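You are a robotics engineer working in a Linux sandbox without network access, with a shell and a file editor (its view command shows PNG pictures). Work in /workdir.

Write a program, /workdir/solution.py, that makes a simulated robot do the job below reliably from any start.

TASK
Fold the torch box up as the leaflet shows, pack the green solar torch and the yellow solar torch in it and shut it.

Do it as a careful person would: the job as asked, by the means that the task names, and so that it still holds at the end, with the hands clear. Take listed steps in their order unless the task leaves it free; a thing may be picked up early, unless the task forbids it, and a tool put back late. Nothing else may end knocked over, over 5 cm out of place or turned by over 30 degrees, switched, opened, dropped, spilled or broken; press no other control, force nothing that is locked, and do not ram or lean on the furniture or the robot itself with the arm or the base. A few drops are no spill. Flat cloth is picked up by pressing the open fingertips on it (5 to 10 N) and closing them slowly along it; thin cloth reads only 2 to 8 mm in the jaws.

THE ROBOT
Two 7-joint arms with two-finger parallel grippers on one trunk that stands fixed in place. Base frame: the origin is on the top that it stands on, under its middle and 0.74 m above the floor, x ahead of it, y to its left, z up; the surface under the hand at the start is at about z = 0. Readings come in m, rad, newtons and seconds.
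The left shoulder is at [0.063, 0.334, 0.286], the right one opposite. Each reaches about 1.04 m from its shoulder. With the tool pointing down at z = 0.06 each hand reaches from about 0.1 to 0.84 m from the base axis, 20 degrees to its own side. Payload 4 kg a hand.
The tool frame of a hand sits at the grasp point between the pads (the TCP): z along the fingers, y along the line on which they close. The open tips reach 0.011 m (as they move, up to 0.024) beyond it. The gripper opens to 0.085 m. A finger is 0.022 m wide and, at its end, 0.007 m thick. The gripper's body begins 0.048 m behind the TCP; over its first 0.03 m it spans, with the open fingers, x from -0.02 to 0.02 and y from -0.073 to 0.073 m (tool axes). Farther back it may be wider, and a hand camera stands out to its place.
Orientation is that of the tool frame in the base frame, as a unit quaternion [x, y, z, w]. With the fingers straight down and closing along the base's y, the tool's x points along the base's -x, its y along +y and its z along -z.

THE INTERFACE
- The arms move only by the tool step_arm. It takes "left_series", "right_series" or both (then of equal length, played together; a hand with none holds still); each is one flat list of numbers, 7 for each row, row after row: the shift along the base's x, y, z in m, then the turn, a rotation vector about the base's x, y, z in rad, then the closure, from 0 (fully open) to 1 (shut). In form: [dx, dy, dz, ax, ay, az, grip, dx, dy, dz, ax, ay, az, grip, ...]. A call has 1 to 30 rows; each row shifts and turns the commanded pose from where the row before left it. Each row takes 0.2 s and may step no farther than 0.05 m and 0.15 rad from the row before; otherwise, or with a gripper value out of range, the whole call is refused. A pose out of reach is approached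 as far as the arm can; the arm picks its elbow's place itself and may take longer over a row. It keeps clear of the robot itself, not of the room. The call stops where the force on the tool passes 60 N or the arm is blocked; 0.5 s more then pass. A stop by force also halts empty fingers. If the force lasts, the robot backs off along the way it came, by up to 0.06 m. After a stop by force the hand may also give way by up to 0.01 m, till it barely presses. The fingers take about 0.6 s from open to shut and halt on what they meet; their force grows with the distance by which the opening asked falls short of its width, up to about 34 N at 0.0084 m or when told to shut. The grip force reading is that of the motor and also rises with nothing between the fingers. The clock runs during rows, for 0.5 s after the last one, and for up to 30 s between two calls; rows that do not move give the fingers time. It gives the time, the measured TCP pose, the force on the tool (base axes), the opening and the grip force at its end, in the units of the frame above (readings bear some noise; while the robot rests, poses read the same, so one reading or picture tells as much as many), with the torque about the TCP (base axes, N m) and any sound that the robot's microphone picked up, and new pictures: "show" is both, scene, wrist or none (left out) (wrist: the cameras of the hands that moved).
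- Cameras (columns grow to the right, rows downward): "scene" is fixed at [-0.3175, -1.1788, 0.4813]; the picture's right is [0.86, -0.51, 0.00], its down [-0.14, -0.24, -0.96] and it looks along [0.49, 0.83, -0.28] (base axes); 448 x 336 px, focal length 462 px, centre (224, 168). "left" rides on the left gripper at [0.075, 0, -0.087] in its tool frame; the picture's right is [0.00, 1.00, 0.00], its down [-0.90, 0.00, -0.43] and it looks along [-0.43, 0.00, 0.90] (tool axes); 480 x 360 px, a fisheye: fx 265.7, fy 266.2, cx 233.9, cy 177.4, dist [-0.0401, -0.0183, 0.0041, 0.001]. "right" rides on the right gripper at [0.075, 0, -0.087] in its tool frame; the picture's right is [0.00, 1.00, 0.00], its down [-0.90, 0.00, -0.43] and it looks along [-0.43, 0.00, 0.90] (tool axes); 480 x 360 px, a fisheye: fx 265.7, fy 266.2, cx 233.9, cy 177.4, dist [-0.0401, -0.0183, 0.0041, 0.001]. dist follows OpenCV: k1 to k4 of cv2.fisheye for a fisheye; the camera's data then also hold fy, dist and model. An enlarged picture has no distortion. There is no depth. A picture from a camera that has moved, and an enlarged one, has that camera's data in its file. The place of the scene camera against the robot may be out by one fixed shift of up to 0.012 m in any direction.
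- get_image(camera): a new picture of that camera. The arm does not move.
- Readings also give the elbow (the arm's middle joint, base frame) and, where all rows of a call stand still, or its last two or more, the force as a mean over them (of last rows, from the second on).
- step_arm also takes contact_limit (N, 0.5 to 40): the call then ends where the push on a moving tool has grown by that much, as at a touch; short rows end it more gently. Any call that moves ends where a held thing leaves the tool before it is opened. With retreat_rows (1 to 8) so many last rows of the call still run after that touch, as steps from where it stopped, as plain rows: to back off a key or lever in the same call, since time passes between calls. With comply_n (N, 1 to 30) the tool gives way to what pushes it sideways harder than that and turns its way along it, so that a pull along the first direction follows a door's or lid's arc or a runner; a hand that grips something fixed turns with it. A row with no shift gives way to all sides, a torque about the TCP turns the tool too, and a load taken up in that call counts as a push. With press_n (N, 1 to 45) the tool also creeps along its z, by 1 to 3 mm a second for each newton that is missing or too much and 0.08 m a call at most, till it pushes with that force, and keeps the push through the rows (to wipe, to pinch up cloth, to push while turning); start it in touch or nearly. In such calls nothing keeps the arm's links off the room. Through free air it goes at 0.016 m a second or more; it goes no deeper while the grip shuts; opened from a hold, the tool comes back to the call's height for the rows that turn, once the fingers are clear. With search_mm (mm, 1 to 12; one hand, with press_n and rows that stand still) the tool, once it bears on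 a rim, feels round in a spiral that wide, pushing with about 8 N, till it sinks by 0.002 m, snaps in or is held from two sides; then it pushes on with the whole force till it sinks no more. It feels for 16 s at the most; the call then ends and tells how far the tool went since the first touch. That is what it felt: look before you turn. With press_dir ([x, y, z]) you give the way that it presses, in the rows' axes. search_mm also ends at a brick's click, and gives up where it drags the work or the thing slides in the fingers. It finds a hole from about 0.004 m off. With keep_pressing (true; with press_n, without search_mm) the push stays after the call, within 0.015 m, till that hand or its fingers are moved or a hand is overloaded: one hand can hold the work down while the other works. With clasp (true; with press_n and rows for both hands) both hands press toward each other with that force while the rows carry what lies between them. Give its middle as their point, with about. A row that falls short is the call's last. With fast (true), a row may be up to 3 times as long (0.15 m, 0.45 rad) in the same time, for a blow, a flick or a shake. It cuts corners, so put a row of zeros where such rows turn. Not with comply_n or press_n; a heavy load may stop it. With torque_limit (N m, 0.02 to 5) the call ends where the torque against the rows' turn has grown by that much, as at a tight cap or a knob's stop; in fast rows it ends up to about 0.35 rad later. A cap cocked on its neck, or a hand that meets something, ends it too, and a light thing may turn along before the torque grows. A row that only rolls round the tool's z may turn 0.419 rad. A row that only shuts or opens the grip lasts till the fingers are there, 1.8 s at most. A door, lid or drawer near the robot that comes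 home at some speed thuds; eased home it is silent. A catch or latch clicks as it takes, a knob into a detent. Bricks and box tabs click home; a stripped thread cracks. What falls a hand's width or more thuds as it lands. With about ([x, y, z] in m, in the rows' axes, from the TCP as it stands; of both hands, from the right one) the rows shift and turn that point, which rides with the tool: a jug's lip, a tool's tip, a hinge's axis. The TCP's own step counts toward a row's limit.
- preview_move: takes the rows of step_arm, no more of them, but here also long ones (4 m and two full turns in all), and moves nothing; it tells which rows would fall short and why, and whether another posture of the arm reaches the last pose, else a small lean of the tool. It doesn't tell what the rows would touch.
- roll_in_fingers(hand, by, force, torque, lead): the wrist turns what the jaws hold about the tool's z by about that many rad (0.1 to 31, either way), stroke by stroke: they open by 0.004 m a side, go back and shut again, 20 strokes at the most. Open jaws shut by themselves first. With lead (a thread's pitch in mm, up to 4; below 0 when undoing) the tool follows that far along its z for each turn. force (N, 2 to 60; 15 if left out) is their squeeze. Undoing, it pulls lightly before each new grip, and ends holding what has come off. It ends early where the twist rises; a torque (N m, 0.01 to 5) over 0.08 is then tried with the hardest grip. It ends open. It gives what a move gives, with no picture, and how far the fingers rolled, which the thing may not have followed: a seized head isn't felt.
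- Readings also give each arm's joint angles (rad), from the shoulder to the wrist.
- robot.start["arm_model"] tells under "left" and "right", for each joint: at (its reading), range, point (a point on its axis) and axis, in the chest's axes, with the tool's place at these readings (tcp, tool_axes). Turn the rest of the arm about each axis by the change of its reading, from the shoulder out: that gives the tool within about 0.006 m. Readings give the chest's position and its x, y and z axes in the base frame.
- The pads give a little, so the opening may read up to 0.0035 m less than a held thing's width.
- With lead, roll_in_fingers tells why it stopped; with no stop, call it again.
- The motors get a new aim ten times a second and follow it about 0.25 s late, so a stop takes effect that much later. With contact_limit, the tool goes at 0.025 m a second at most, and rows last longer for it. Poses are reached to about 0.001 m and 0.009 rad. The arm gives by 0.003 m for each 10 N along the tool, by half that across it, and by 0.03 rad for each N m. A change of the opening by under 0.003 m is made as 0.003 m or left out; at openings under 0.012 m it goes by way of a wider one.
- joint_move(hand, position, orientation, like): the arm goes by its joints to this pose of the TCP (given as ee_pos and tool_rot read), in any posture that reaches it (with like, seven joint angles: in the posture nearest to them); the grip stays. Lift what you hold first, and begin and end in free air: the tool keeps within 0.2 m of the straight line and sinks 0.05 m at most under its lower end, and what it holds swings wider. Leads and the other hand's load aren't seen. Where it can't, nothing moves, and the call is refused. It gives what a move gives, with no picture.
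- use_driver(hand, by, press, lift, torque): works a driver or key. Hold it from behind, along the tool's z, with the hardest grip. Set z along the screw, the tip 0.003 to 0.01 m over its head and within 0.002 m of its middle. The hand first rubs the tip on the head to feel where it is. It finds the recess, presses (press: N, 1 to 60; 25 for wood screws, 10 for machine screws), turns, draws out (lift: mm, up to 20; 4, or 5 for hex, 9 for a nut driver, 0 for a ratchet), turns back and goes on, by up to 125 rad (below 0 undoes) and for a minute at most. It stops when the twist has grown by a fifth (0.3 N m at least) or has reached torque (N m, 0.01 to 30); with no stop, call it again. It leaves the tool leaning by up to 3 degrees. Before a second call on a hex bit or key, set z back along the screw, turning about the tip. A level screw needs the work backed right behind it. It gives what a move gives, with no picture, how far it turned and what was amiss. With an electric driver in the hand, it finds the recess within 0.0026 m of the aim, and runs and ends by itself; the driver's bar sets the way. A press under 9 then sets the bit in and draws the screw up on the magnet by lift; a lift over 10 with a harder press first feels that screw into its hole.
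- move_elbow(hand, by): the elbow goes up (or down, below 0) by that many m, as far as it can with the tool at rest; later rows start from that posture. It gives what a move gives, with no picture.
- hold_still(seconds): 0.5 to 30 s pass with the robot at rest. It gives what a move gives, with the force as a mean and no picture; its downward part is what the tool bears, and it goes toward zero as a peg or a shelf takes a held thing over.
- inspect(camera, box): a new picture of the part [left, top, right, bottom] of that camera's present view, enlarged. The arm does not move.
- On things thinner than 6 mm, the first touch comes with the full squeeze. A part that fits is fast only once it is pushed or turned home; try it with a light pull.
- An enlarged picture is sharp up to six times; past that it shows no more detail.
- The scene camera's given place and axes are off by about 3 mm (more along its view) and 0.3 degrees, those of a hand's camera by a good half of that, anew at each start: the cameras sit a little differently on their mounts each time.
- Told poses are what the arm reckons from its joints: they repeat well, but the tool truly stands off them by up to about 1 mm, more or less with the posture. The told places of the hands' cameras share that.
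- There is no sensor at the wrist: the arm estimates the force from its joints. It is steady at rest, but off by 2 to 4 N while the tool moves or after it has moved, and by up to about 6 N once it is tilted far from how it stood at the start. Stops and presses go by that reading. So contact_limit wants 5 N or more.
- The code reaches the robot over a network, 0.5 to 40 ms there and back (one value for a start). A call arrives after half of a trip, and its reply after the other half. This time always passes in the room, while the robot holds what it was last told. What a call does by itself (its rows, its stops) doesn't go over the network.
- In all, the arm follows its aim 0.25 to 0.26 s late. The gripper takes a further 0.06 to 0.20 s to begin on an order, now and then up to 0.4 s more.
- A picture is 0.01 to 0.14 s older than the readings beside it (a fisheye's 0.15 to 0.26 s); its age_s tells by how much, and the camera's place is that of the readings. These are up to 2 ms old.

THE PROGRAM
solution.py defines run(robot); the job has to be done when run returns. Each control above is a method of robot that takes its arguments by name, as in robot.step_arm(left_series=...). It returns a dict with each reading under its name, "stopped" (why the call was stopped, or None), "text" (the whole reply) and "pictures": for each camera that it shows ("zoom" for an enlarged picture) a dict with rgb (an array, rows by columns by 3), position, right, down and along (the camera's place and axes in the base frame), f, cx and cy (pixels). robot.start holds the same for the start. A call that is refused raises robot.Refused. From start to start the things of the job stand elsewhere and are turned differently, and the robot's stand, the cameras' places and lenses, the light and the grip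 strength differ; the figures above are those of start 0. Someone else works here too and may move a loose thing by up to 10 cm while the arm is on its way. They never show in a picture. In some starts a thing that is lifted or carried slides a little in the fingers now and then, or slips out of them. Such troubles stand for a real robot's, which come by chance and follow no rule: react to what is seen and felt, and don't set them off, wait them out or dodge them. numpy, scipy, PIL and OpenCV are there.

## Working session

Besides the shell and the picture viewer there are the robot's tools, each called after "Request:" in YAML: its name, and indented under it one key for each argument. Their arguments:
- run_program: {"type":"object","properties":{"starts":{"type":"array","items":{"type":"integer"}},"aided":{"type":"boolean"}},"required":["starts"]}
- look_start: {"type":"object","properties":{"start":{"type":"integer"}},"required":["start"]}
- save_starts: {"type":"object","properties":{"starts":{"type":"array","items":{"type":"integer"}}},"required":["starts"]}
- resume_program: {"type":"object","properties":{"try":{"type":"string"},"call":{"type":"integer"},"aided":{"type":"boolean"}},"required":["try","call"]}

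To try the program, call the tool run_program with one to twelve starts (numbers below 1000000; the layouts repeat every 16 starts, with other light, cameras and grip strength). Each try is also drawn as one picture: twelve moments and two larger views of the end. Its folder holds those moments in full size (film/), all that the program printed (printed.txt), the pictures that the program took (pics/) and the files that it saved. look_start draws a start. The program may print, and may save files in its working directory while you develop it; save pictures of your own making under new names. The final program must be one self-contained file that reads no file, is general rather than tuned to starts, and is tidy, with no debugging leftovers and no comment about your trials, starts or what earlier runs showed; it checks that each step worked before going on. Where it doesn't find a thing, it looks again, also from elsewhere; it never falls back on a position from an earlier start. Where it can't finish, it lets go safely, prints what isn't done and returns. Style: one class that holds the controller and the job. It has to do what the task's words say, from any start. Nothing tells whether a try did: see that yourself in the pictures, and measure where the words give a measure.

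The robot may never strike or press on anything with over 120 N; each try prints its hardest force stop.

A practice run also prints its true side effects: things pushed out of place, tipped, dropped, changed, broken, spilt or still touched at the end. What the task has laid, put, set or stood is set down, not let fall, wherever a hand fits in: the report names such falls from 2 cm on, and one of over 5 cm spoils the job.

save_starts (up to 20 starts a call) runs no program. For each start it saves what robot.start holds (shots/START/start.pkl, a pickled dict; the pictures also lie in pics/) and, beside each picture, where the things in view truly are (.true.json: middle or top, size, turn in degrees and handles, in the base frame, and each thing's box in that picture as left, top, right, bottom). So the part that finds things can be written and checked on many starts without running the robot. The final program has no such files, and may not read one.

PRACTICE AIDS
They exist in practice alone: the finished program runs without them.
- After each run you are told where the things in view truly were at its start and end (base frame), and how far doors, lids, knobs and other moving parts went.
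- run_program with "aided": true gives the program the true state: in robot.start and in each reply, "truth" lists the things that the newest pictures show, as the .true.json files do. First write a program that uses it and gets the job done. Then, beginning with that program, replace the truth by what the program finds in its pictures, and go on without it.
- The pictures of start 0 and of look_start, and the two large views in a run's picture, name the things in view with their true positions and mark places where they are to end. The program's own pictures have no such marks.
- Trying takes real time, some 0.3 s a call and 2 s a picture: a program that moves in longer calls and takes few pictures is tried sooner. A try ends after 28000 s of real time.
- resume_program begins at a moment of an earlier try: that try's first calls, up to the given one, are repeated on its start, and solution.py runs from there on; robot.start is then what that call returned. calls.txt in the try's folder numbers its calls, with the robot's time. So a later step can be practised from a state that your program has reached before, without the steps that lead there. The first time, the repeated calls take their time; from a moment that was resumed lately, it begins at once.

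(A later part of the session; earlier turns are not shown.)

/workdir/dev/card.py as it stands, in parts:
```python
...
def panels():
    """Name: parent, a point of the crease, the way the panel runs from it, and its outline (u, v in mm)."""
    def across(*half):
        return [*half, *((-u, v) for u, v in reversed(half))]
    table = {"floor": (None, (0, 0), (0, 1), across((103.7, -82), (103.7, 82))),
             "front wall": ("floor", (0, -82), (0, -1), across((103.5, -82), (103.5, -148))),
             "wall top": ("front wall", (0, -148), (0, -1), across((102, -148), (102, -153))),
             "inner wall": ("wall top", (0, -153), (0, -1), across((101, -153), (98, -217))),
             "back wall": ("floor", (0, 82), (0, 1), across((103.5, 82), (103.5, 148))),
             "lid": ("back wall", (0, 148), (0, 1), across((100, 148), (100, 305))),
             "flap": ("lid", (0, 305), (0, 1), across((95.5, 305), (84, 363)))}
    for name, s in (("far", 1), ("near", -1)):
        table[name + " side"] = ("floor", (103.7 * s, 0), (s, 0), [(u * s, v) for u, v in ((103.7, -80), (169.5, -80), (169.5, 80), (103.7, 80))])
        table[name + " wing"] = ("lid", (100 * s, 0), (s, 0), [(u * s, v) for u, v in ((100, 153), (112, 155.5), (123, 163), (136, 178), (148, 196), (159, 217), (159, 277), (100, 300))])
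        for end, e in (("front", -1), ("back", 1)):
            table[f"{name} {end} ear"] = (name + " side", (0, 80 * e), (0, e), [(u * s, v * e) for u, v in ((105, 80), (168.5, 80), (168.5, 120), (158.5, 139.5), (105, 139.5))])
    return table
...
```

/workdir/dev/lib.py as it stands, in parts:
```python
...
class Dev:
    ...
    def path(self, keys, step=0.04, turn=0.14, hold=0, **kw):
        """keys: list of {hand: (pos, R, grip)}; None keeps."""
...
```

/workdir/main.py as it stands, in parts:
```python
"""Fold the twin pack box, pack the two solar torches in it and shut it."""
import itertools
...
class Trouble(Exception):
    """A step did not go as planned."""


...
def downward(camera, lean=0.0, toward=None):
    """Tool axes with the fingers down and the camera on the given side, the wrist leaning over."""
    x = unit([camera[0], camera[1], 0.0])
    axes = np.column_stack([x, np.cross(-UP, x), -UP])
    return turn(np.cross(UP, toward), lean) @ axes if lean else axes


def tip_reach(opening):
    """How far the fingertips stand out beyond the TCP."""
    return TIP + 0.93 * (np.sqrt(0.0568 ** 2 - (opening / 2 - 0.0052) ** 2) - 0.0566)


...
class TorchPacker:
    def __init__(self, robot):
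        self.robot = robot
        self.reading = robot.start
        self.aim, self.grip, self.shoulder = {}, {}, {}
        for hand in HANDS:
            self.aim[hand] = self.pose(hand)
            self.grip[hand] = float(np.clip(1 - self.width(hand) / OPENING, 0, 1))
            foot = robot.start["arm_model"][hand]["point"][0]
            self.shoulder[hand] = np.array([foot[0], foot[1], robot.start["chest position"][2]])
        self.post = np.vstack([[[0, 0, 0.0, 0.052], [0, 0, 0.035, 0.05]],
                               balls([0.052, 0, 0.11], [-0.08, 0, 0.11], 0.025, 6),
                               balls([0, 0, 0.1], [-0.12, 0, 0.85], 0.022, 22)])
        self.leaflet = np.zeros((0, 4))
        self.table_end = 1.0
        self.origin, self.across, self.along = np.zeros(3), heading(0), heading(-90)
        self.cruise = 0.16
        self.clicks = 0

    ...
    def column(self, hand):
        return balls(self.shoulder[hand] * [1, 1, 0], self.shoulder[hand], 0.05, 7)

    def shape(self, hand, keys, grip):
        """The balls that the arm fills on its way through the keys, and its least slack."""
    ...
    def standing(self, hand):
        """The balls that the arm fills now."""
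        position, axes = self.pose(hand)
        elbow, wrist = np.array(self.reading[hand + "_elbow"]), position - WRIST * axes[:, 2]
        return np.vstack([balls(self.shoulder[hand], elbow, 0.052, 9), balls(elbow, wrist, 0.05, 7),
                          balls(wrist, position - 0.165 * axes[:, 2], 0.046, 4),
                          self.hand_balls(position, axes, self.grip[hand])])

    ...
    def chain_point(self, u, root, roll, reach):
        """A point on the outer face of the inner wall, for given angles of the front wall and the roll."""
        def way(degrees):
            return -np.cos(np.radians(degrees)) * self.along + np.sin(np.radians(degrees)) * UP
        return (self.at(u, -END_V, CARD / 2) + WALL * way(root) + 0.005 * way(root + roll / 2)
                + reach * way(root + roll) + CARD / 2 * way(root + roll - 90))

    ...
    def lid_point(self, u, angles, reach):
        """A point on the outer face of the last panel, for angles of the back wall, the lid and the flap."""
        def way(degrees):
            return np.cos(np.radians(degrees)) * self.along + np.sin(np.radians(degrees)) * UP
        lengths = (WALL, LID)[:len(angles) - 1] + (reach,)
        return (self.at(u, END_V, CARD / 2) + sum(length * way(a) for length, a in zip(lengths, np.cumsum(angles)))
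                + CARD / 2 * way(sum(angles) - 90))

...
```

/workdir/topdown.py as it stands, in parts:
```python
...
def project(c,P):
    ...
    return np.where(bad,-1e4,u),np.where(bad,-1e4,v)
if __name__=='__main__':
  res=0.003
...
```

View /workdir/a.png

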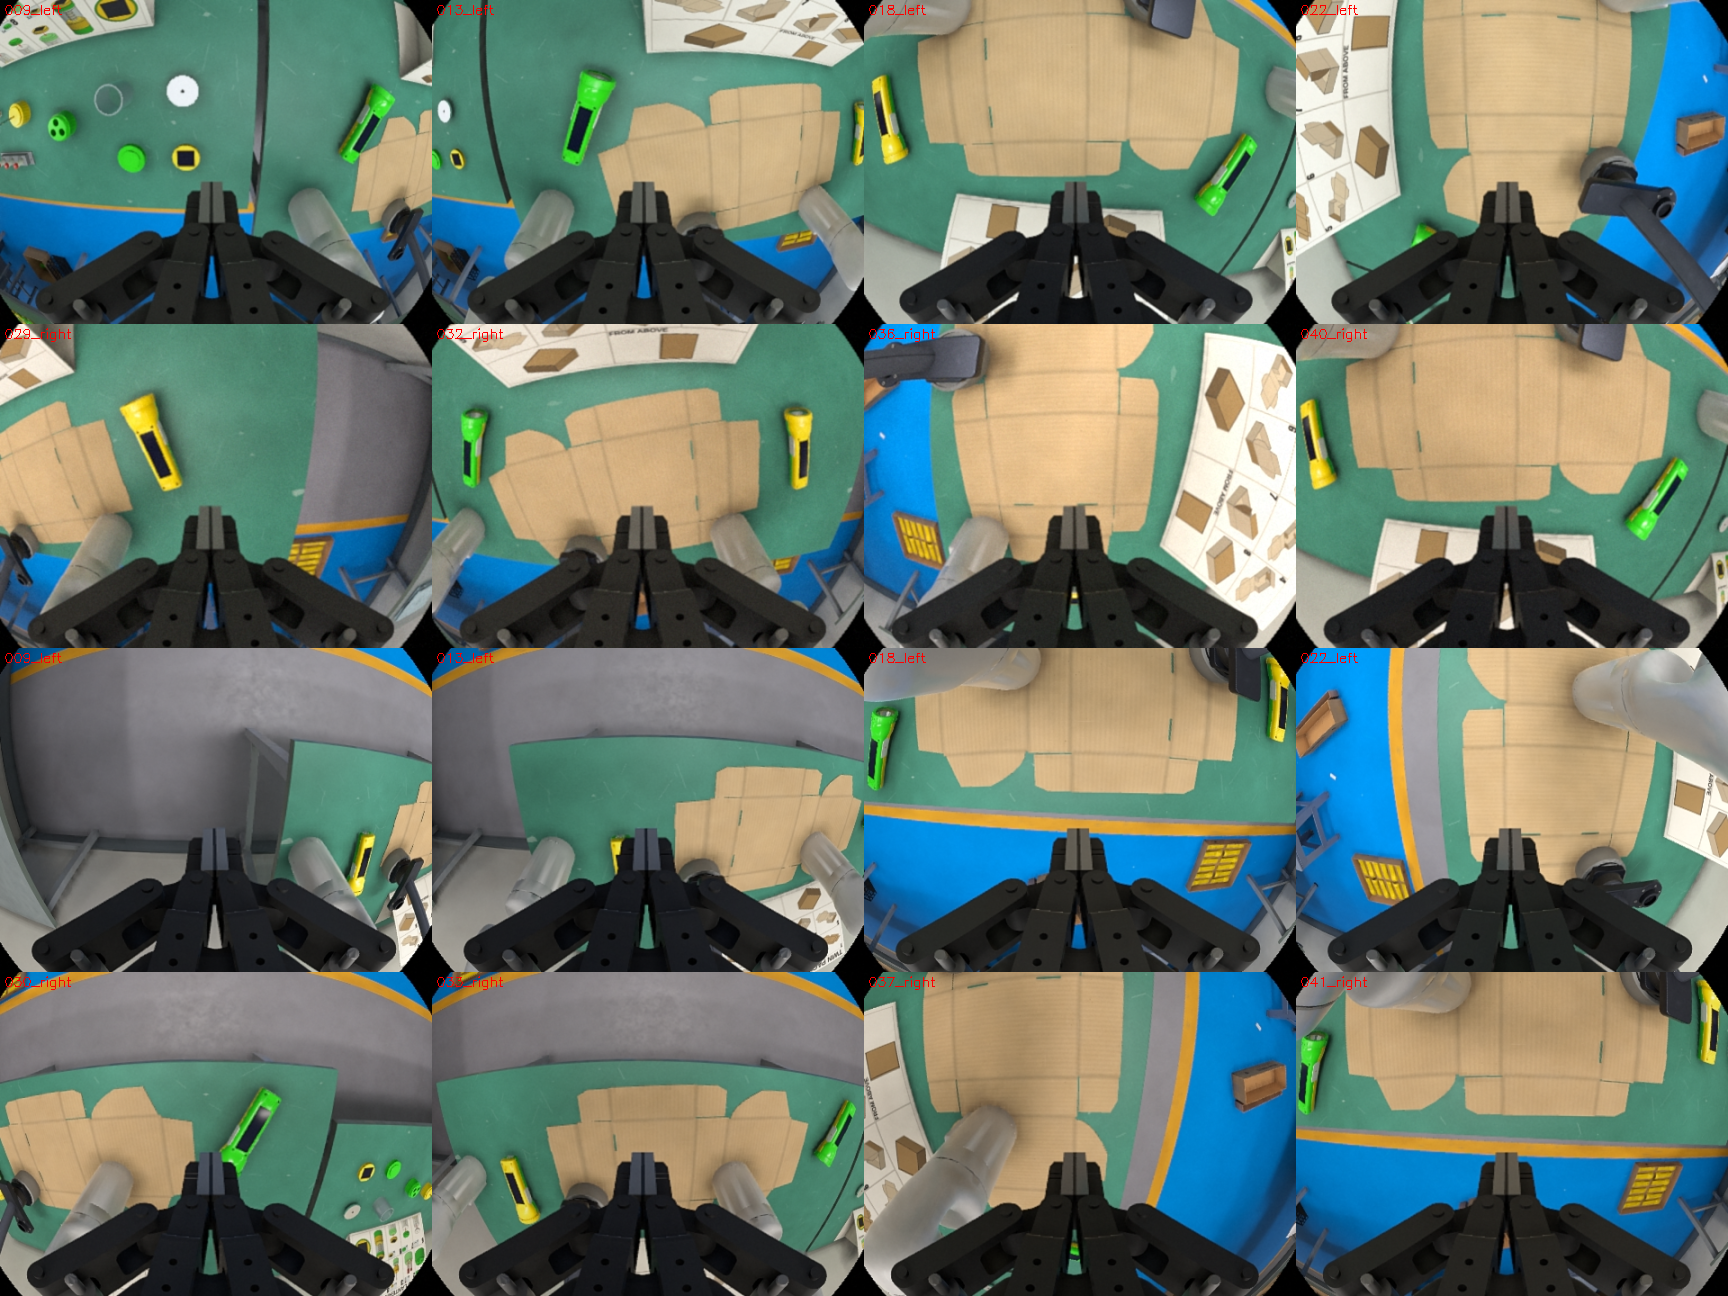

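View /workdir/b.png

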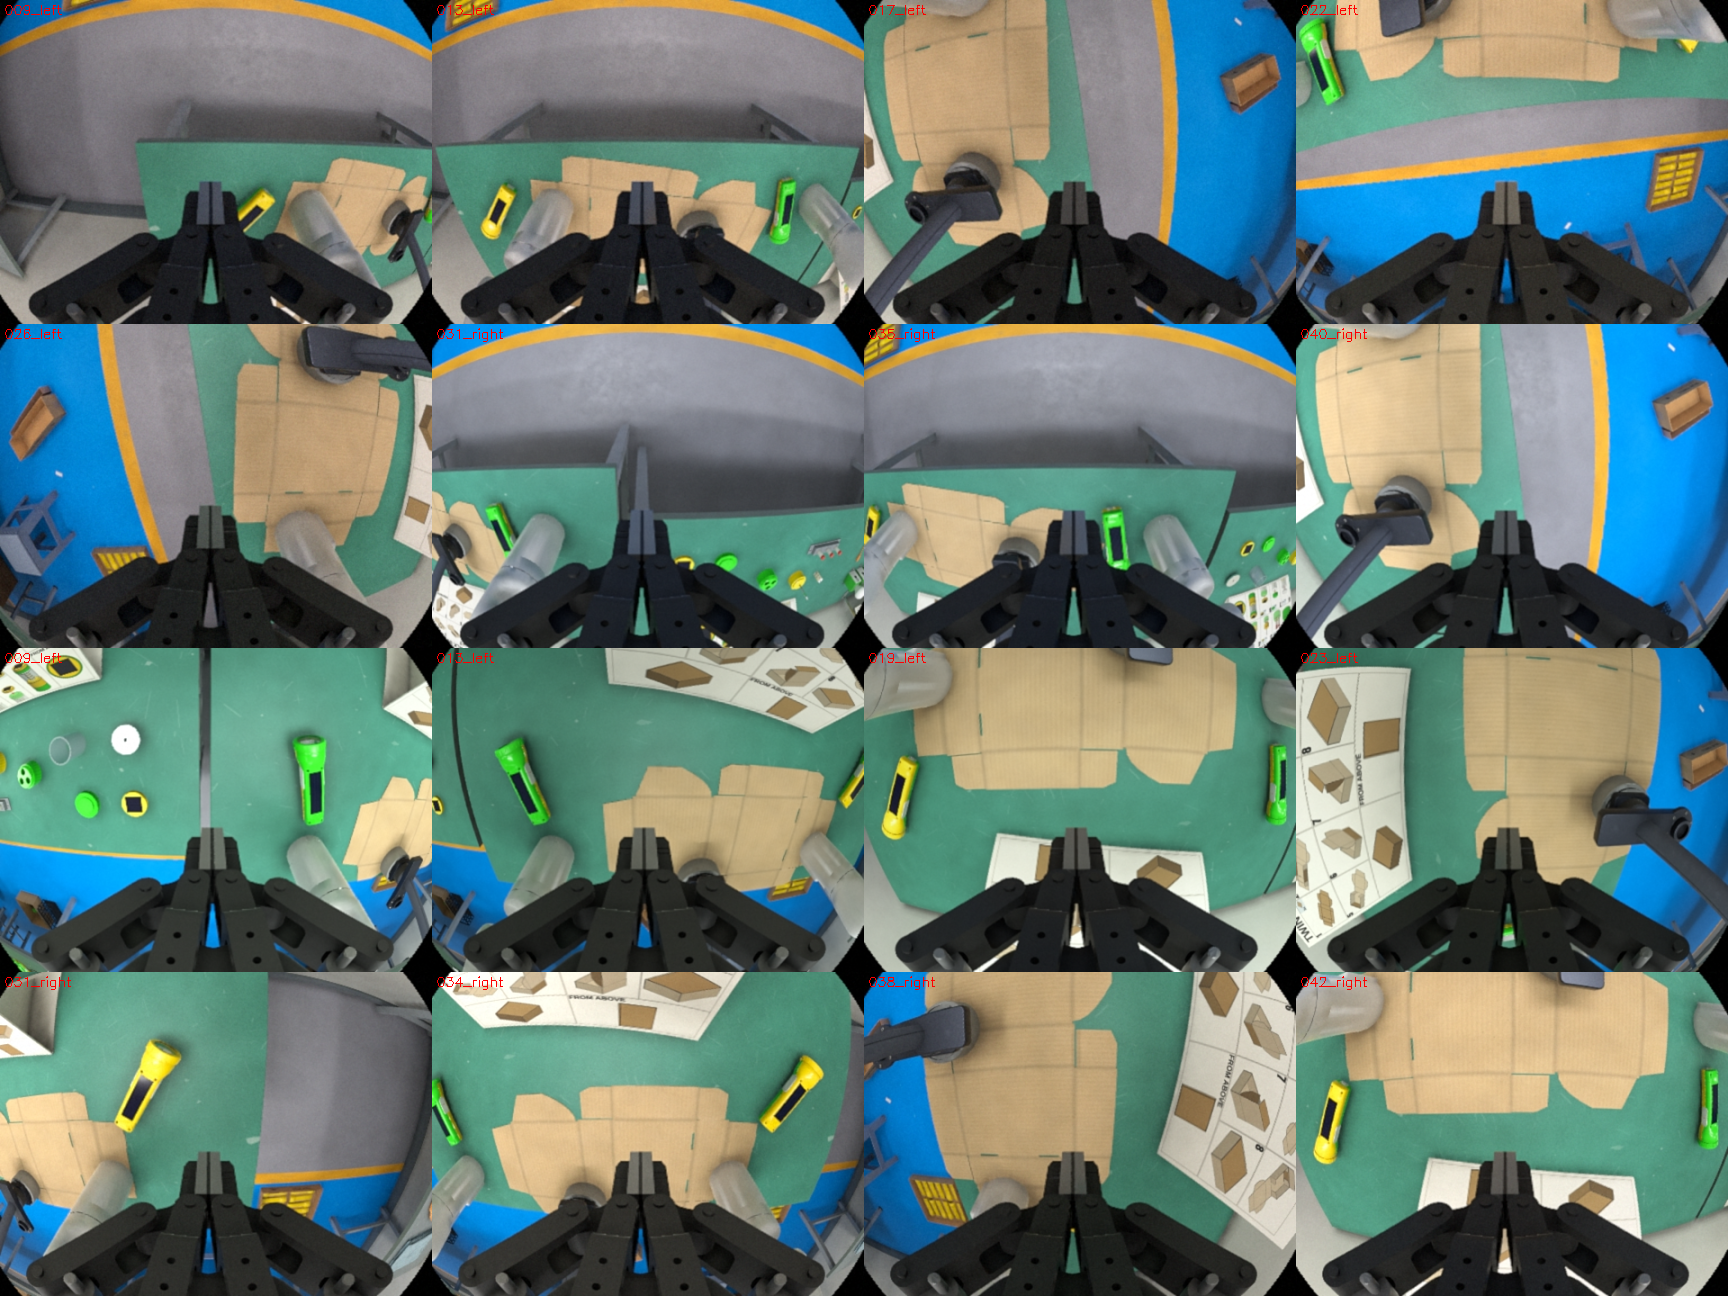

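```bash
cd /workdir
cat > dev/col.py <<'E'
import pickle, sys, numpy as np, cv2, glob
sys.path.insert(0,'/workdir'); sys.path.insert(0,'/workdir/dev')
from topdown import project
def hsv(rgb): return cv2.cvtColor(rgb.astype('f4')/255, cv2.COLOR_RGB2HSV)
for n in (0,8,14,23):
    d=pickle.load(open(f'runs/043_start{n}/views.pkl','rb')); T=d['truth']
    if n==0: print({k:(v['centre'],v.get('size'),v['yaw']) for k,v in T.items() if 'now' not in v}); print(d['views'][0]['pic'].keys())
    b=T['torch box']; a=np.radians(b['yaw']); R=np.array([[np.cos(a),-np.sin(a),0],[np.sin(a),np.cos(a),0],[0,0,1]])
    g=np.mgrid[-0.09:0.09:0.01,-0.07:0.14:0.01].reshape(2,-1).T
    P=np.c_[g,np.zeros(len(g))]@R.T+[*b['centre'][:2],0]
    for v in d['views']:
        if v['tag'] not in('r270','r90'): continue
        c=v['pic']; u,w=project(c,P); ok=(u>0)&(u<479)&(w>0)&(w<190); H=hsv(c['rgb'])
        s=H[w[ok].astype(int),u[ok].astype(int)]
        tb=H[(H[...,0]>135)&(H[...,0]<180)&(H[...,1]>0.2)&(H[...,2]>0.2)]
        print(n,v['hand'],v['tag'],'card',np.percentile(s,[15,50,90],axis=0).T.round(2).tolist(),'table',np.percentile(tb,[5,50,95],axis=0).T.round(2).tolist())
E
python3 dev/col.py 2>&1 | sed 's/\(\.[0-9][0-9]\)[0-9]\{5,\}/\1/g'
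python3 - <<'E'
import cv2,numpy as np
a=cv2.imread('/workdir/runs/043_start0/pics/029_right.png')[40:220,60:260]
b=cv2.imread('/workdir/runs/043_start14/pics/013_left.png')[40:220,40:240]
cv2.imwrite('/workdir/a.png',cv2.resize(np.hstack([a,b]),None,fx=4,fy=4,interpolation=cv2.INTER_NEAREST))
E
```

```text
Traceback (most recent call last):
  File "/workdir/dev/col.py", line 7, in <module>
    if n==0: print({k:(v['centre'],v.get('size'),v['yaw']) for k,v in T.items() if 'now' not in v}); print(d['views'][0]['pic'].keys())
                       ~^^^^^^^^^^
KeyError: 'centre'
```

View /workdir/a.png

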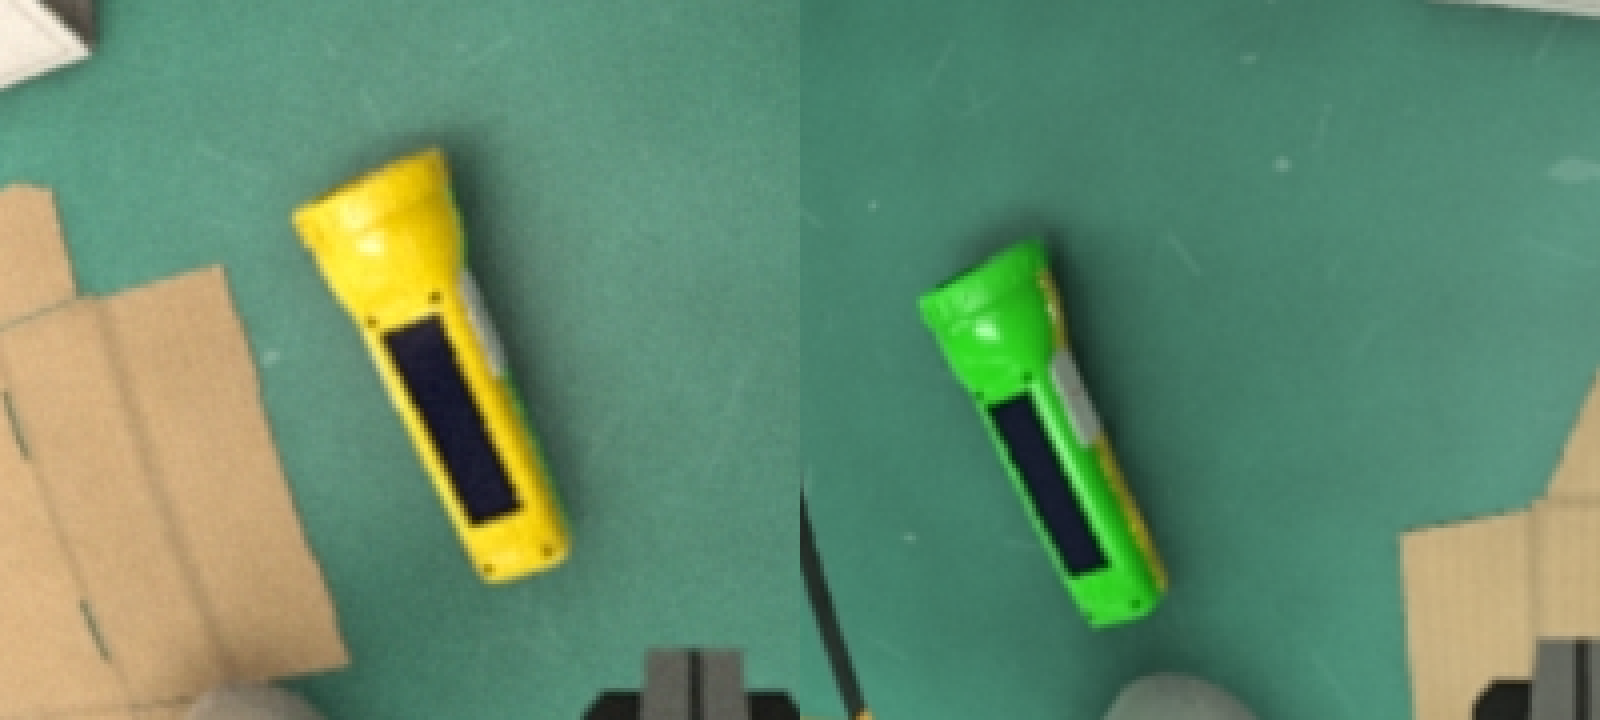

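```bash
cd /workdir; mkdir -p src; cat > src/a_head.py <<'E'
"""Fold the torch box, pack the two solar torches in it and shut it."""
import functools
import itertools

import cv2
import numpy as np
from scipy.spatial import ConvexHull, cKDTree
from scipy.spatial.transform import Rotation

HANDS = ("left", "right")
UP = np.array([0.0, 0.0, 1.0])

# The blank, in m. u runs across it and v along it toward the lid, both from the middle of its floor.
CARD = 0.002
SIDE_U, WING_U, END_V, EAR_V, FLAP_V = 0.1037, 0.100, 0.082, 0.080, 0.305
WALL, FRONT, LID, FLAP, WING = 0.066, 0.135, 0.157, 0.058, 0.059
SIDES, ENDS = {1: "right", -1: "left"}, {-1: "front", 1: "back"}

# The torch's cross sections, in m: place along it toward the head, half width, half height, height of the middle.
TORCH = ((-0.0855, 0.020, 0.014, 0.014), (0.036, 0.022, 0.017, 0.025),
         (0.066, 0.029, 0.029, 0.029), (0.0855, 0.030, 0.030, 0.030))
TORCH_GRIP = np.array([-0.014, 0.0, 0.029])

# The arm and the hand, in m.
UPPER_ARM, FOREARM, WRIST = 0.4208, 0.3143, 0.3095
TIP, PAD_HALF, PAD_THICK, OPENING = 0.0237, 0.011, 0.0075, 0.085


class Trouble(Exception):
    """A step did not go as planned."""


# ---------------------------------------------------------------------- geometry

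def unit(v):
    v = np.asarray(v, float)
    return v / (np.linalg.norm(v, axis=-1, keepdims=True) + 1e-12)


def turn(axis, degrees):
    return cv2.Rodrigues(unit(axis) * np.radians(degrees))[0]


def heading(degrees):
    return np.array([np.cos(np.radians(degrees)), np.sin(np.radians(degrees)), 0.0])


def bearing(v):
    return np.degrees(np.arctan2(v[..., 1], v[..., 0]))


def wrap(degrees):
    return (degrees + 180.0) % 360.0 - 180.0


def raised(outward, degrees):
    """A level direction, tilted up."""
    return np.cos(np.radians(degrees)) * outward + np.sin(np.radians(degrees)) * UP


def downward(camera, lean=0.0, toward=None):
    """Tool axes with the fingers down and the camera on the given side, the wrist leaning over."""
    x, y = unit(camera[:2])
    axes = np.array([[x, y, 0.0], [y, -x, 0.0], [0.0, 0.0, -1.0]])
    return turn([-toward[1], toward[0], 0], lean) @ axes if lean else axes


def tip_reach(opening):
    """How far the fingertips stand out beyond the TCP."""
    return TIP + 0.93 * (np.sqrt(0.0568 ** 2 - (opening / 2 - 0.0052) ** 2) - 0.0566)


def other(hand):
    return HANDS[1 - HANDS.index(hand)]


def balls(start, end, radius, count):
    """A row of balls, each as x, y, z, radius. The ends may be stacks of points."""
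    centres = np.linspace(start, end, count, axis=-2)
    return np.concatenate([centres, np.full(centres.shape[:-1] + (1,), radius)], axis=-1)


def gap(a, b):
    """The least distance from each set of balls in a to the balls b."""
    square = (a[..., :3] ** 2).sum(-1)[..., None] + (b[:, :3] ** 2).sum(1) - 2 * a[..., :3] @ b[:, :3].T
    return (np.sqrt(np.maximum(square, 0)) - a[..., 3:] - b[:, 3]).min(axis=(-1, -2))


def clearance(a, cloud):
    """The least distance from each set of balls in a to a cloud of points, told up to 0.06 m at least."""
    return (np.minimum(cloud.query(a[..., :3], distance_upper_bound=0.12)[0], 0.12) - a[..., 3]).min(axis=-1)


def specks(points):
    """Points as balls of no size."""
    return np.column_stack([points, np.zeros(len(points))])


# ---------------------------------------------------------------------- the things' shapes
# A thing is a dict: x, y and yaw, and for the box the angle of each crease that is bent.

def rim(corners):
    """Points about 0.01 m apart round a polygon."""
    corners = np.array(corners, float)
    return np.vstack([np.linspace(a, b, int(np.linalg.norm(b - a) / 0.01) + 1, endpoint=False)
                      for a, b in zip(corners, np.roll(corners, -1, axis=0))])


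@functools.cache
def panels():
    """For each panel of the blank: its parent, a point of their crease, the crease's axis and its rim."""
    def mirrored(*half):
        return [*half, *((-u, v) for u, v in reversed(half))]

    side = ((103.7, -80), (169.5, -80), (169.5, 80), (103.7, 80))
    ear = ((105, 80), (168.5, 80), (168.5, 120), (158.5, 139.5), (105, 139.5))
    wing = ((100, 153), (112, 155.5), (123, 163), (136, 178), (148, 196), (159, 217), (159, 277), (100, 300))
    table = {"floor": (None, (0, 1), mirrored((103.7, -82), (103.7, 82))),
             "front wall": ("floor", (0, -1), mirrored((103.5, -82), (103.5, -148))),
             "wall top": ("front wall", (0, -1), mirrored((102, -148), (102, -153))),
             "inner wall": ("wall top", (0, -1), mirrored((101, -153), (98, -217))),
             "back wall": ("floor", (0, 1), mirrored((103.5, 82), (103.5, 148))),
             "lid": ("back wall", (0, 1), mirrored((100, 148), (100, 305))),
             "flap": ("lid", (0, 1), mirrored((95.5, 305), (84, 363)))}
    for s, name in SIDES.items():
        table[f"{name} side"] = ("floor", (s, 0), [(s * u, v) for u, v in side])
        table[f"{name} wing"] = ("lid", (s, 0), [(s * u, v) for u, v in wing])
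        for e, end in ENDS.items():
            table[f"{name} {end} ear"] = (f"{name} side", (0, e), [(s * u, e * v) for u, v in ear])
    return {name: (parent, np.r_[outline[0], 0] / 1000, np.array([way[1], -way[0], 0.0]),
                   rim([(u / 1000, v / 1000, 0) for u, v in outline]))
            for name, (parent, way, outline) in table.items()}


def place(thing):
    return np.array([thing["x"], thing["y"], 0.0])


def card_frames(box):
    """For each panel, the turn and shift that take it from the flat blank to where it is."""
    frames = {None: (turn(UP, box["yaw"]), place(box) + CARD / 2 * UP)}
    for name, (parent, crease, axis, _) in panels().items():
        axes, origin = frames[parent]
        spin = turn(axis, box[name]) if box.get(name) else np.eye(3)
        frames[name] = axes @ spin, origin + axes @ (crease - spin @ crease)
    return frames


def card_faces(box):
    frames = card_frames(box)
    return [panel[3] @ frames[name][0].T + frames[name][1] for name, panel in panels().items()]


def torch_faces(torch):
    around = np.radians(np.arange(0, 360, 30))
    rings = np.array([np.column_stack([np.full(12, x), wide * np.cos(around), z + high * np.sin(around)])
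                      for x, wide, high, z in TORCH]) @ turn(UP, torch["yaw"]).T + place(torch)
    return [rings[0], rings[-1]] + [np.r_[rings[:, i - 1], rings[::-1, i]] for i in range(12)]


def leaflet_faces(leaflet):
    """A sheet that leans back from its lower edge."""
    corners = [(-0.21, 0, 0), (0.21, 0, 0), (0.21, 0.153, 0.265), (-0.21, 0.153, 0.265)]
    return [rim(corners) @ turn(UP, leaflet["yaw"]).T + place(leaflet)]


def covering(faces, rounds=5):
    """Points all over the faces."""
    return np.vstack([face + (face.mean(0) - face) * i / rounds for face in faces for i in range(rounds)])


def torch_points(torch):
    return np.vstack([rim(face)[::2] for face in torch_faces(torch)[::2]])


# ---------------------------------------------------------------------- pictures
# A view is a dict: a fisheye's place, axes and lens, and for each kind of thing a map of the picture
# that holds 1 where it shows, -1 where it does not, and 0 where something may hide it.

def bend(view, angle):
    return angle * np.polyval([*view["dist"][::-1], 1.0], np.minimum(angle, 1.2) ** 2)


def project(view, points):
    local = (points - view["position"]) @ view["axes"]
    angle = np.arctan2(np.hypot(local[..., 0], local[..., 1]), local[..., 2])
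    return view["centre"] + view["focal"] * unit(local[..., :2]) * bend(view, angle)[..., None]


def rays(view, pixels):
    flat = (pixels - view["centre"]) / view["focal"]
    angles = np.linspace(0, 1.5, 150)
    angle = np.interp(np.linalg.norm(flat, axis=-1, keepdims=True), bend(view, angles), angles)
    return np.concatenate([unit(flat) * np.sin(angle), np.cos(angle)], axis=-1) @ view["axes"].T


def hidden(eye, directions, screen):
    """Which of the directions from the eye meet one of the balls."""
    offsets = screen[:, :3] - eye
    square = (offsets ** 2).sum(1) - screen[:, 3] ** 2
    return (directions @ offsets[square > 0].T > np.sqrt(square[square > 0])).any(axis=-1)


def sample(image, pixels):
    return cv2.remap(image.astype(np.float32), pixels.astype(np.float32), None, cv2.INTER_LINEAR)


def silhouette(view, faces):
    pixels = np.round(16 * project(view, np.vstack(faces))).astype(np.int32)
    mask, first = np.zeros(view["card"].shape, np.uint8), 0
    for face in faces:
        cv2.fillPoly(mask, [pixels[first:first + len(face)]], 1, shift=4)
        first += len(face)
    return mask


def colour_maps(rgb, covered):
    hsv = cv2.cvtColor(cv2.GaussianBlur(rgb.astype(np.float32) / 255, (0, 0), 0.7), cv2.COLOR_RGB2HSV)
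    hue, colour, light = hsv.transpose(2, 0, 1)
    dark = cv2.dilate((light < 0.17).astype(np.uint8), np.ones((3, 3))) > 0
    card = (hue > 15) & (hue < 50) & (colour > 0.2) & (colour < 0.62)
    table = (hue > 135) & (hue < 180) & (colour > 0.2) & (light > 0.24)
    yellow = (hue > 44) & (hue < 75) & (colour > 0.62)
    green = (hue > 75) & (hue < 135) & (colour > 0.55)
    torch = (yellow | green) & ~dark
    near_torch = cv2.dilate(cv2.morphologyEx(torch.astype(np.uint8), cv2.MORPH_OPEN, np.ones((3, 3))), np.ones((9, 9))) > 0
    paper = (colour < 0.17) & (light > 0.72)
    kinds = {"card": (card & ~near_torch, ~card & ~near_torch), "table": (table, ~table & ~card & ~near_torch),
             "torch": (torch, ~torch & (colour > 0.2)), "green": (green, yellow), "paper": (paper, table)}
    return {kind: (yes.astype(np.int8) - no) * ~(covered | dark) for kind, (yes, no) in kinds.items()}


def overlap(views, kind, faces):
    """By how many pixels those that bear the faces out outnumber those that speak against them."""
    return sum(int((silhouette(view, faces).view(np.int8) * view[kind]).sum(dtype=np.int32)) for view in views)


def agreement(views, kind, faces):
    """The share of the telling pixels that bear the faces out, and the number of those that do."""
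    seen = np.concatenate([view[kind][silhouette(view, faces) > 0] for view in views])
    return (seen > 0).sum() / max((seen != 0).sum(), 1), (seen > 0).sum()


def settle(views, kind, shape, starts, step, finest):
    """Shift and turn a thing, from each of the starts, till it covers its colour best."""
    best = None
    for thing in starts:
        score, size = overlap(views, kind, shape(thing)), step
        while size >= finest:
            before = score
            for key, scale in itertools.product(("x", "y", "yaw"), (1, -1)):
                trial = {**thing, key: thing[key] + scale * size * (400 if key == "yaw" else 1)}
                trial_score = overlap(views, kind, shape(trial))
                if trial_score > score:
                    thing, score = trial, trial_score
            size /= 1 if score > before else 2
        if best is None or score > best[0]:
            best = score, thing
    return best[1]


def remounted(view, change):
    """The view with its camera shifted and turned a little, in the camera's own axes."""
    return {**view, "position": view["position"] + view["axes"] @ change[:3],
            "axes": view["axes"] @ cv2.Rodrigues(np.array(change[3:], float))[0]}


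def edge_offsets(view, faces, reach):
    """Along the model's outline: which rim points lie on it, its normals, and how far out the card's edge shows."""
    points = project(view, np.vstack(faces))
    ahead = project(view, np.vstack([np.roll(face, -1, axis=0) for face in faces]))
    index = np.tile(np.arange(len(points)), 2)
    normals = unit(np.r_[ahead - points, points - ahead])[:, ::-1] * [1, -1]
    steps = np.arange(-reach, reach + 1)
    lines = ((points + ahead) / 2)[index, None] + steps[:, None] * normals[:, None]
    model, seen = sample(silhouette(view, faces), lines), sample(view["card"], lines)
    good = ((model[:, steps < -1] > 0.5).all(1) & (model[:, steps > 1] < 0.5).all(1)
            & (sample(view["card"] != 0, lines) > 0.9).all(1) & (seen[:, 0] > 0.9) & (seen[:, -1] < -0.9))
    return index[good], normals[good], seen[good].sum(1) / 2


def fit_card(views, box, spreads, mount_spread=1e-6):
    """Lay the model's outline on the card's edges. Returns the box and a correction for each hand's camera."""
    def middles(values):
        return np.vstack([(face + np.roll(face, -1, axis=0)) / 2 for face in card_faces(values)])

    def moved(change):
        return {**box, **{key: box[key] + change[i] for i, key in enumerate(spreads)}}

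    mounts = {hand: slice(len(spreads) + 6 * i, len(spreads) + 6 * i + 6) for i, hand in enumerate(HANDS)}
    scale = np.r_[list(spreads.values()), np.tile(np.repeat([1.0, 1.7], 3), 2) * mount_spread, 0.5]
    change = np.zeros(len(scale))
    for reach in (12, 8, 5, 5):
        points = middles(moved(change))
        nudged = [middles(moved(change + nudge)) for nudge in 0.01 * np.diag(scale)[:len(spreads)]]
        rows, errors = [np.eye(len(scale))], [-change / scale]
        for told in views:
            mount = mounts[told["hand"]]
            view = remounted(told, change[mount])
            index, normals, offsets = edge_offsets(view, card_faces(moved(change)), reach)
            pixels = project(view, points[index])
            slopes = np.zeros((len(scale), len(index), 2))
            slopes[:len(spreads)] = [project(view, p[index]) - pixels for p in nudged]
            slopes[mount] = [project(remounted(view, nudge), points[index]) - pixels for nudge in 0.01 * np.diag(scale[mount])]
            slopes[-1] = 0.01 * scale[-1] * normals
            offsets = offsets - change[-1]
            weights = 0.7 / np.sqrt(1 + (5 * offsets / reach) ** 2)
            rows.append(100 * (slopes * normals).sum(2).T * weights[:, None])
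            errors.append(offsets * weights)
        change += scale * np.linalg.lstsq(np.vstack(rows), np.concatenate(errors), rcond=None)[0]
    return moved(change), {hand: change[mount] for hand, mount in mounts.items()}

E
cat > dev/vt.py <<'E'
import pickle, sys, time
exec(open('/workdir/src/a_head.py').read())
sys.path.insert(0,'/workdir')
import main as v1
np.set_printoptions(precision=4, suppress=True, linewidth=200)
class Fake:
    def __init__(s, n): s.start = pickle.load(open(f'/workdir/shots/{n%16}/start.pkl','rb'))
def load(n):
    d=pickle.load(open(f'/workdir/runs/043_start{n}/views.pkl','rb')); j=v1.TorchPacker(Fake(n)); views=[]
    for v in d['views']:
        j.reading=v['reading']; j.grip=v['grip']; p=v['pic']
        view=dict(hand=v['hand'],tag=v['tag'],rgb=p['rgb'],position=np.array(p['position']),axes=np.column_stack([p['right'],p['down'],p['along']]),centre=np.array([p['cx'],p['cy']]),focal=np.array([p['f'],p['fy']]),dist=list(p['dist']))
        big=np.vstack([j.post]+[j.column(h) for h in HANDS]+[j.standing(h)[:20] for h in HANDS]+[j.standing(other(v['hand']))])+[0,0,0,0.008]
        own=j.standing(v['hand'])[20:]
        grid=np.stack(np.meshgrid(np.arange(0.5,480,2),np.arange(0.5,360,2)),-1)
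        cov=hidden(view['position'],rays(view,grid),np.vstack([big,own[[0,1]],own[6:]])).repeat(2,0).repeat(2,1)
        view.update(colour_maps(p['rgb'],cov)); view['cov']=cov; views.append(view)
    return views,d['truth']
def paint(view,faces=()):
    im=view['rgb'].copy()//2
    for k,c in (('card',(255,128,0)),('table',(0,120,120)),('torch',(255,0,255)),('paper',(255,255,255))): im[view[k]>0]=c
    im[view['cov']]=view['rgb'][view['cov']]//2+[40,0,0]
    for f in faces:
        cs=cv2.findContours(silhouette(view,f),cv2.RETR_EXTERNAL,cv2.CHAIN_APPROX_NONE)[0]; cv2.drawContours(im,cs,-1,(0,0,255),1)
    return im[:,:,::-1]
if __name__=='__main__':
  ims=[]
  for n in (0,8,14,23):
    t=time.time(); views,T=load(n); b=T['torch box']; tb=dict(x=b['centre'][0],y=b['centre'][1],yaw=b['yaw']); print(n,tb,'load %.1f'%(time.time()-t))
    t=time.time(); box=settle(views,'card',card_faces,[dict(x=tb['x']+0.05,y=tb['y']-0.05,yaw=tb['yaw']+20)],0.04,0.005); 
    err=lambda b:np.array([(b['x']-tb['x'])*1000,(b['y']-tb['y'])*1000,wrap(b['yaw']-tb['yaw'])]).round(1)
    print(' settle',err(box),'%.1f s'%(time.time()-t),agreement(views,'card',card_faces(box)))
    sp=dict(x=0.02,y=0.02,yaw=5); t=time.time()
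    b0,_=fit_card(views,box,sp); b1,m=fit_card(views,box,sp,0.0015); print(' fit',err(b0),'calib',err(b1),[(m[h]*1000).round(1) for h in HANDS],'%.1f s'%(time.time()-t))
    print('  single',*[err(fit_card([v],b0,sp)[0]) for v in views if v['tag']!='out'])
    cv=[remounted(v,m[v['hand']]) for v in views]
    print('  calib ',*[err(fit_card([v],b0,sp)[0]) for v in cv if v['tag']!='out'])
    fs=[card_faces(b1)]
    for c in ('green','yellow'):
        tt=T[c+' solar torch']; tb=dict(x=tt['centre'][0],y=tt['centre'][1],yaw=tt['yaw']+90); t=time.time()
        r=settle(cv,'torch',torch_faces,[dict(x=tb['x']+0.02,y=tb['y']-0.02,yaw=y) for y in (0,90,180,270)],0.04,0.005)
        r=settle(cv,'torch',torch_faces,[r],0.004,0.0005); e=err(r); print('  ',c,(turn(UP,-tb['yaw'])@[e[0],e[1],0])[:2].round(1),e[2],agreement(cv,'torch',torch_faces(r)),'%.1f s'%(time.time()-t)); fs.append(torch_faces(r))
    ims+=[paint(cv[i],fs) for i in (0,1,3)]
  cv2.imwrite('/workdir/a.png',np.vstack([np.hstack(ims[i:i+3]) for i in range(0,12,3)]))
E
python3 --version; python3 dev/vt.py
```

```text
Python 3.13.15
0 {'x': 0.174, 'y': -0.157, 'yaw': 10.0} load 0.7
 settle [-0.  0.  0.] 0.1 s (np.float64(0.9781283933328982), np.int64(329686))
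 fit [ 0.2 -0.2  0.6] calib [ 0.2 -0.7  0.6] [array([-0.7,  0.5, -3.3,  0. , -0.2, -2.3]), array([ 1. ,  0.1,  2.8, -0.6,  2.1, -0.3])] 0.3 s
  single [-0.7 -0.   0.4] [-0.3 -0.2  0.4] [-1.  -0.3  0.4] [0.6 1.8 0.5] [-1.7  0.5  0.4] [-0.8 -2.8  0.5] [ 2.4 -0.6  0.5]
  calib  [-0.4 -0.1  0.6] [-0.6 -1.4  0.6] [-0.1 -0.1  0.6] [ 0.3 -0.4  0.6] [ 0.5 -0.3  0.4] [ 0.2 -0.7  0.6] [ 0.7 -0.4  0.5]
   green [-1.8  0.3] 0.2 (np.float64(0.860450628179836), np.int64(8287)) 0.6 s
   yellow [-2.2 -0.3] 0.2 (np.float64(0.7936807653575025), np.int64(6305)) 0.6 s
8 {'x': 0.0, 'y': 0.175, 'yaw': 172.0} load 0.6
 settle [-5.  0.  0.] 0.2 s (np.float64(0.9792819298213151), np.int64(158770))
 fit [-1.7 -0.7  0.1] calib [-1.1 -0.2 -0. ] [array([ 0.9,  0.5,  0.1, -1.3, -0.3,  1.2]), array([ 1.8, -1.5,  1.2,  1.5, -0.6,  1.7])] 0.3 s
  single [0.1 1.1 0. ] [-2.1  1.2  0.1] [-2.9 -0.7  0.1] [-0.2 -1.   0. ] [-4.5  2.3 -0.1] [-3.7 -3.8 -0.2] [-1.4 -3.2 -0. ]
  calib  [-1.3  0.5 -0.1] [-1.3  0.1  0. ] [-1.7  0.4  0.1] [-1.   0.5 -0. ] [-0.9 -0.1 -0.2] [-0.8 -1.7 -0.2] [-2.  -0.6 -0.1]
   green [3.3 1.4] 0.4 (np.float64(0.7603001765744556), np.int64(5167)) 0.6 s
   yellow [ 7.  -0.6] 0.8 (np.float64(0.8071654373024236), np.int64(1532)) 0.8 s
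14 {'x': 0.096, 'y': -0.156, 'yaw': 0.0} load 0.6
 settle [0. 0. 0.] 0.2 s (np.float64(0.9709089223572366), np.int64(272305))
 fit [ 0.8 -0.4 -0.3] calib [ 0.3 -1.2 -0.2] [array([-0.9,  1.8, -1.7, -2.7,  3.1, -3.1]), array([ 1.6,  1.2,  0.8, -1.7,  1.7,  0. ])] 0.3 s
  single [ 2.5  0.3 -0.4] [-2.7 -1.6 -0.4] [ 0.5 -4.  -0.3] [ 2.2  1.4 -0.2] [-1.8  0.5 -0.2] [-2.5 -3.6 -0.3] [ 2.9 -3.4 -0.2]
  calib  [-0.3 -1.3 -0.2] [-0.4 -1.5 -0.1] [ 0.2 -1.6 -0.1] [ 0.1 -1.1 -0.2] [ 0.6 -1.5 -0.2] [-0.4 -1.3 -0.3] [ 0.7 -1.5 -0.1]
   green [-1.   0.2] 1.2 (np.float64(0.7986093866401788), np.int64(6432)) 0.8 s
   yellow [-2.2 -0.3] -1.0 (np.float64(0.7556527170518426), np.int64(6049)) 1.1 s
23 {'x': 0.097, 'y': -0.155, 'yaw': -177.0} load 0.7
 settle [-5.  0.  0.] 0.2 s (np.float64(0.9849443604511166), np.int64(249513))
 fit [-1.4  0.6 -0.5] calib [-1.1  0.5 -0.4] [array([-0.8,  0.4, -1.5, -1.5, -2.8,  0.3]), array([ 0.6,  1. ,  1.5, -0.5, -1.6, -1.3])] 0.4 s
  single [ 0.3 -0.2 -0.4] [-2.1  3.8 -0.4] [-2.7  0.3 -0.3] [-0.6  0.1 -0.5] [-1.   1.8 -0.6] [-3.3  0.3 -0.5] [-1.4 -1.3 -0.5]
  calib  [-1.   1.5 -0.4] [-1.6  1.7 -0.4] [-0.9  0.9 -0.4] [-1.7  0.5 -0.4] [-1.   0.2 -0.5] [-1.6  0.  -0.5] [-1.1  0.3 -0.5]
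   green [1.8 0.9] 0.0 (np.float64(0.8464539007092199), np.int64(4774)) 0.9 s
   yellow [ 5.9 -1. ] -0.6 (np.float64(0.804642166344294), np.int64(3328)) 0.7 s
```

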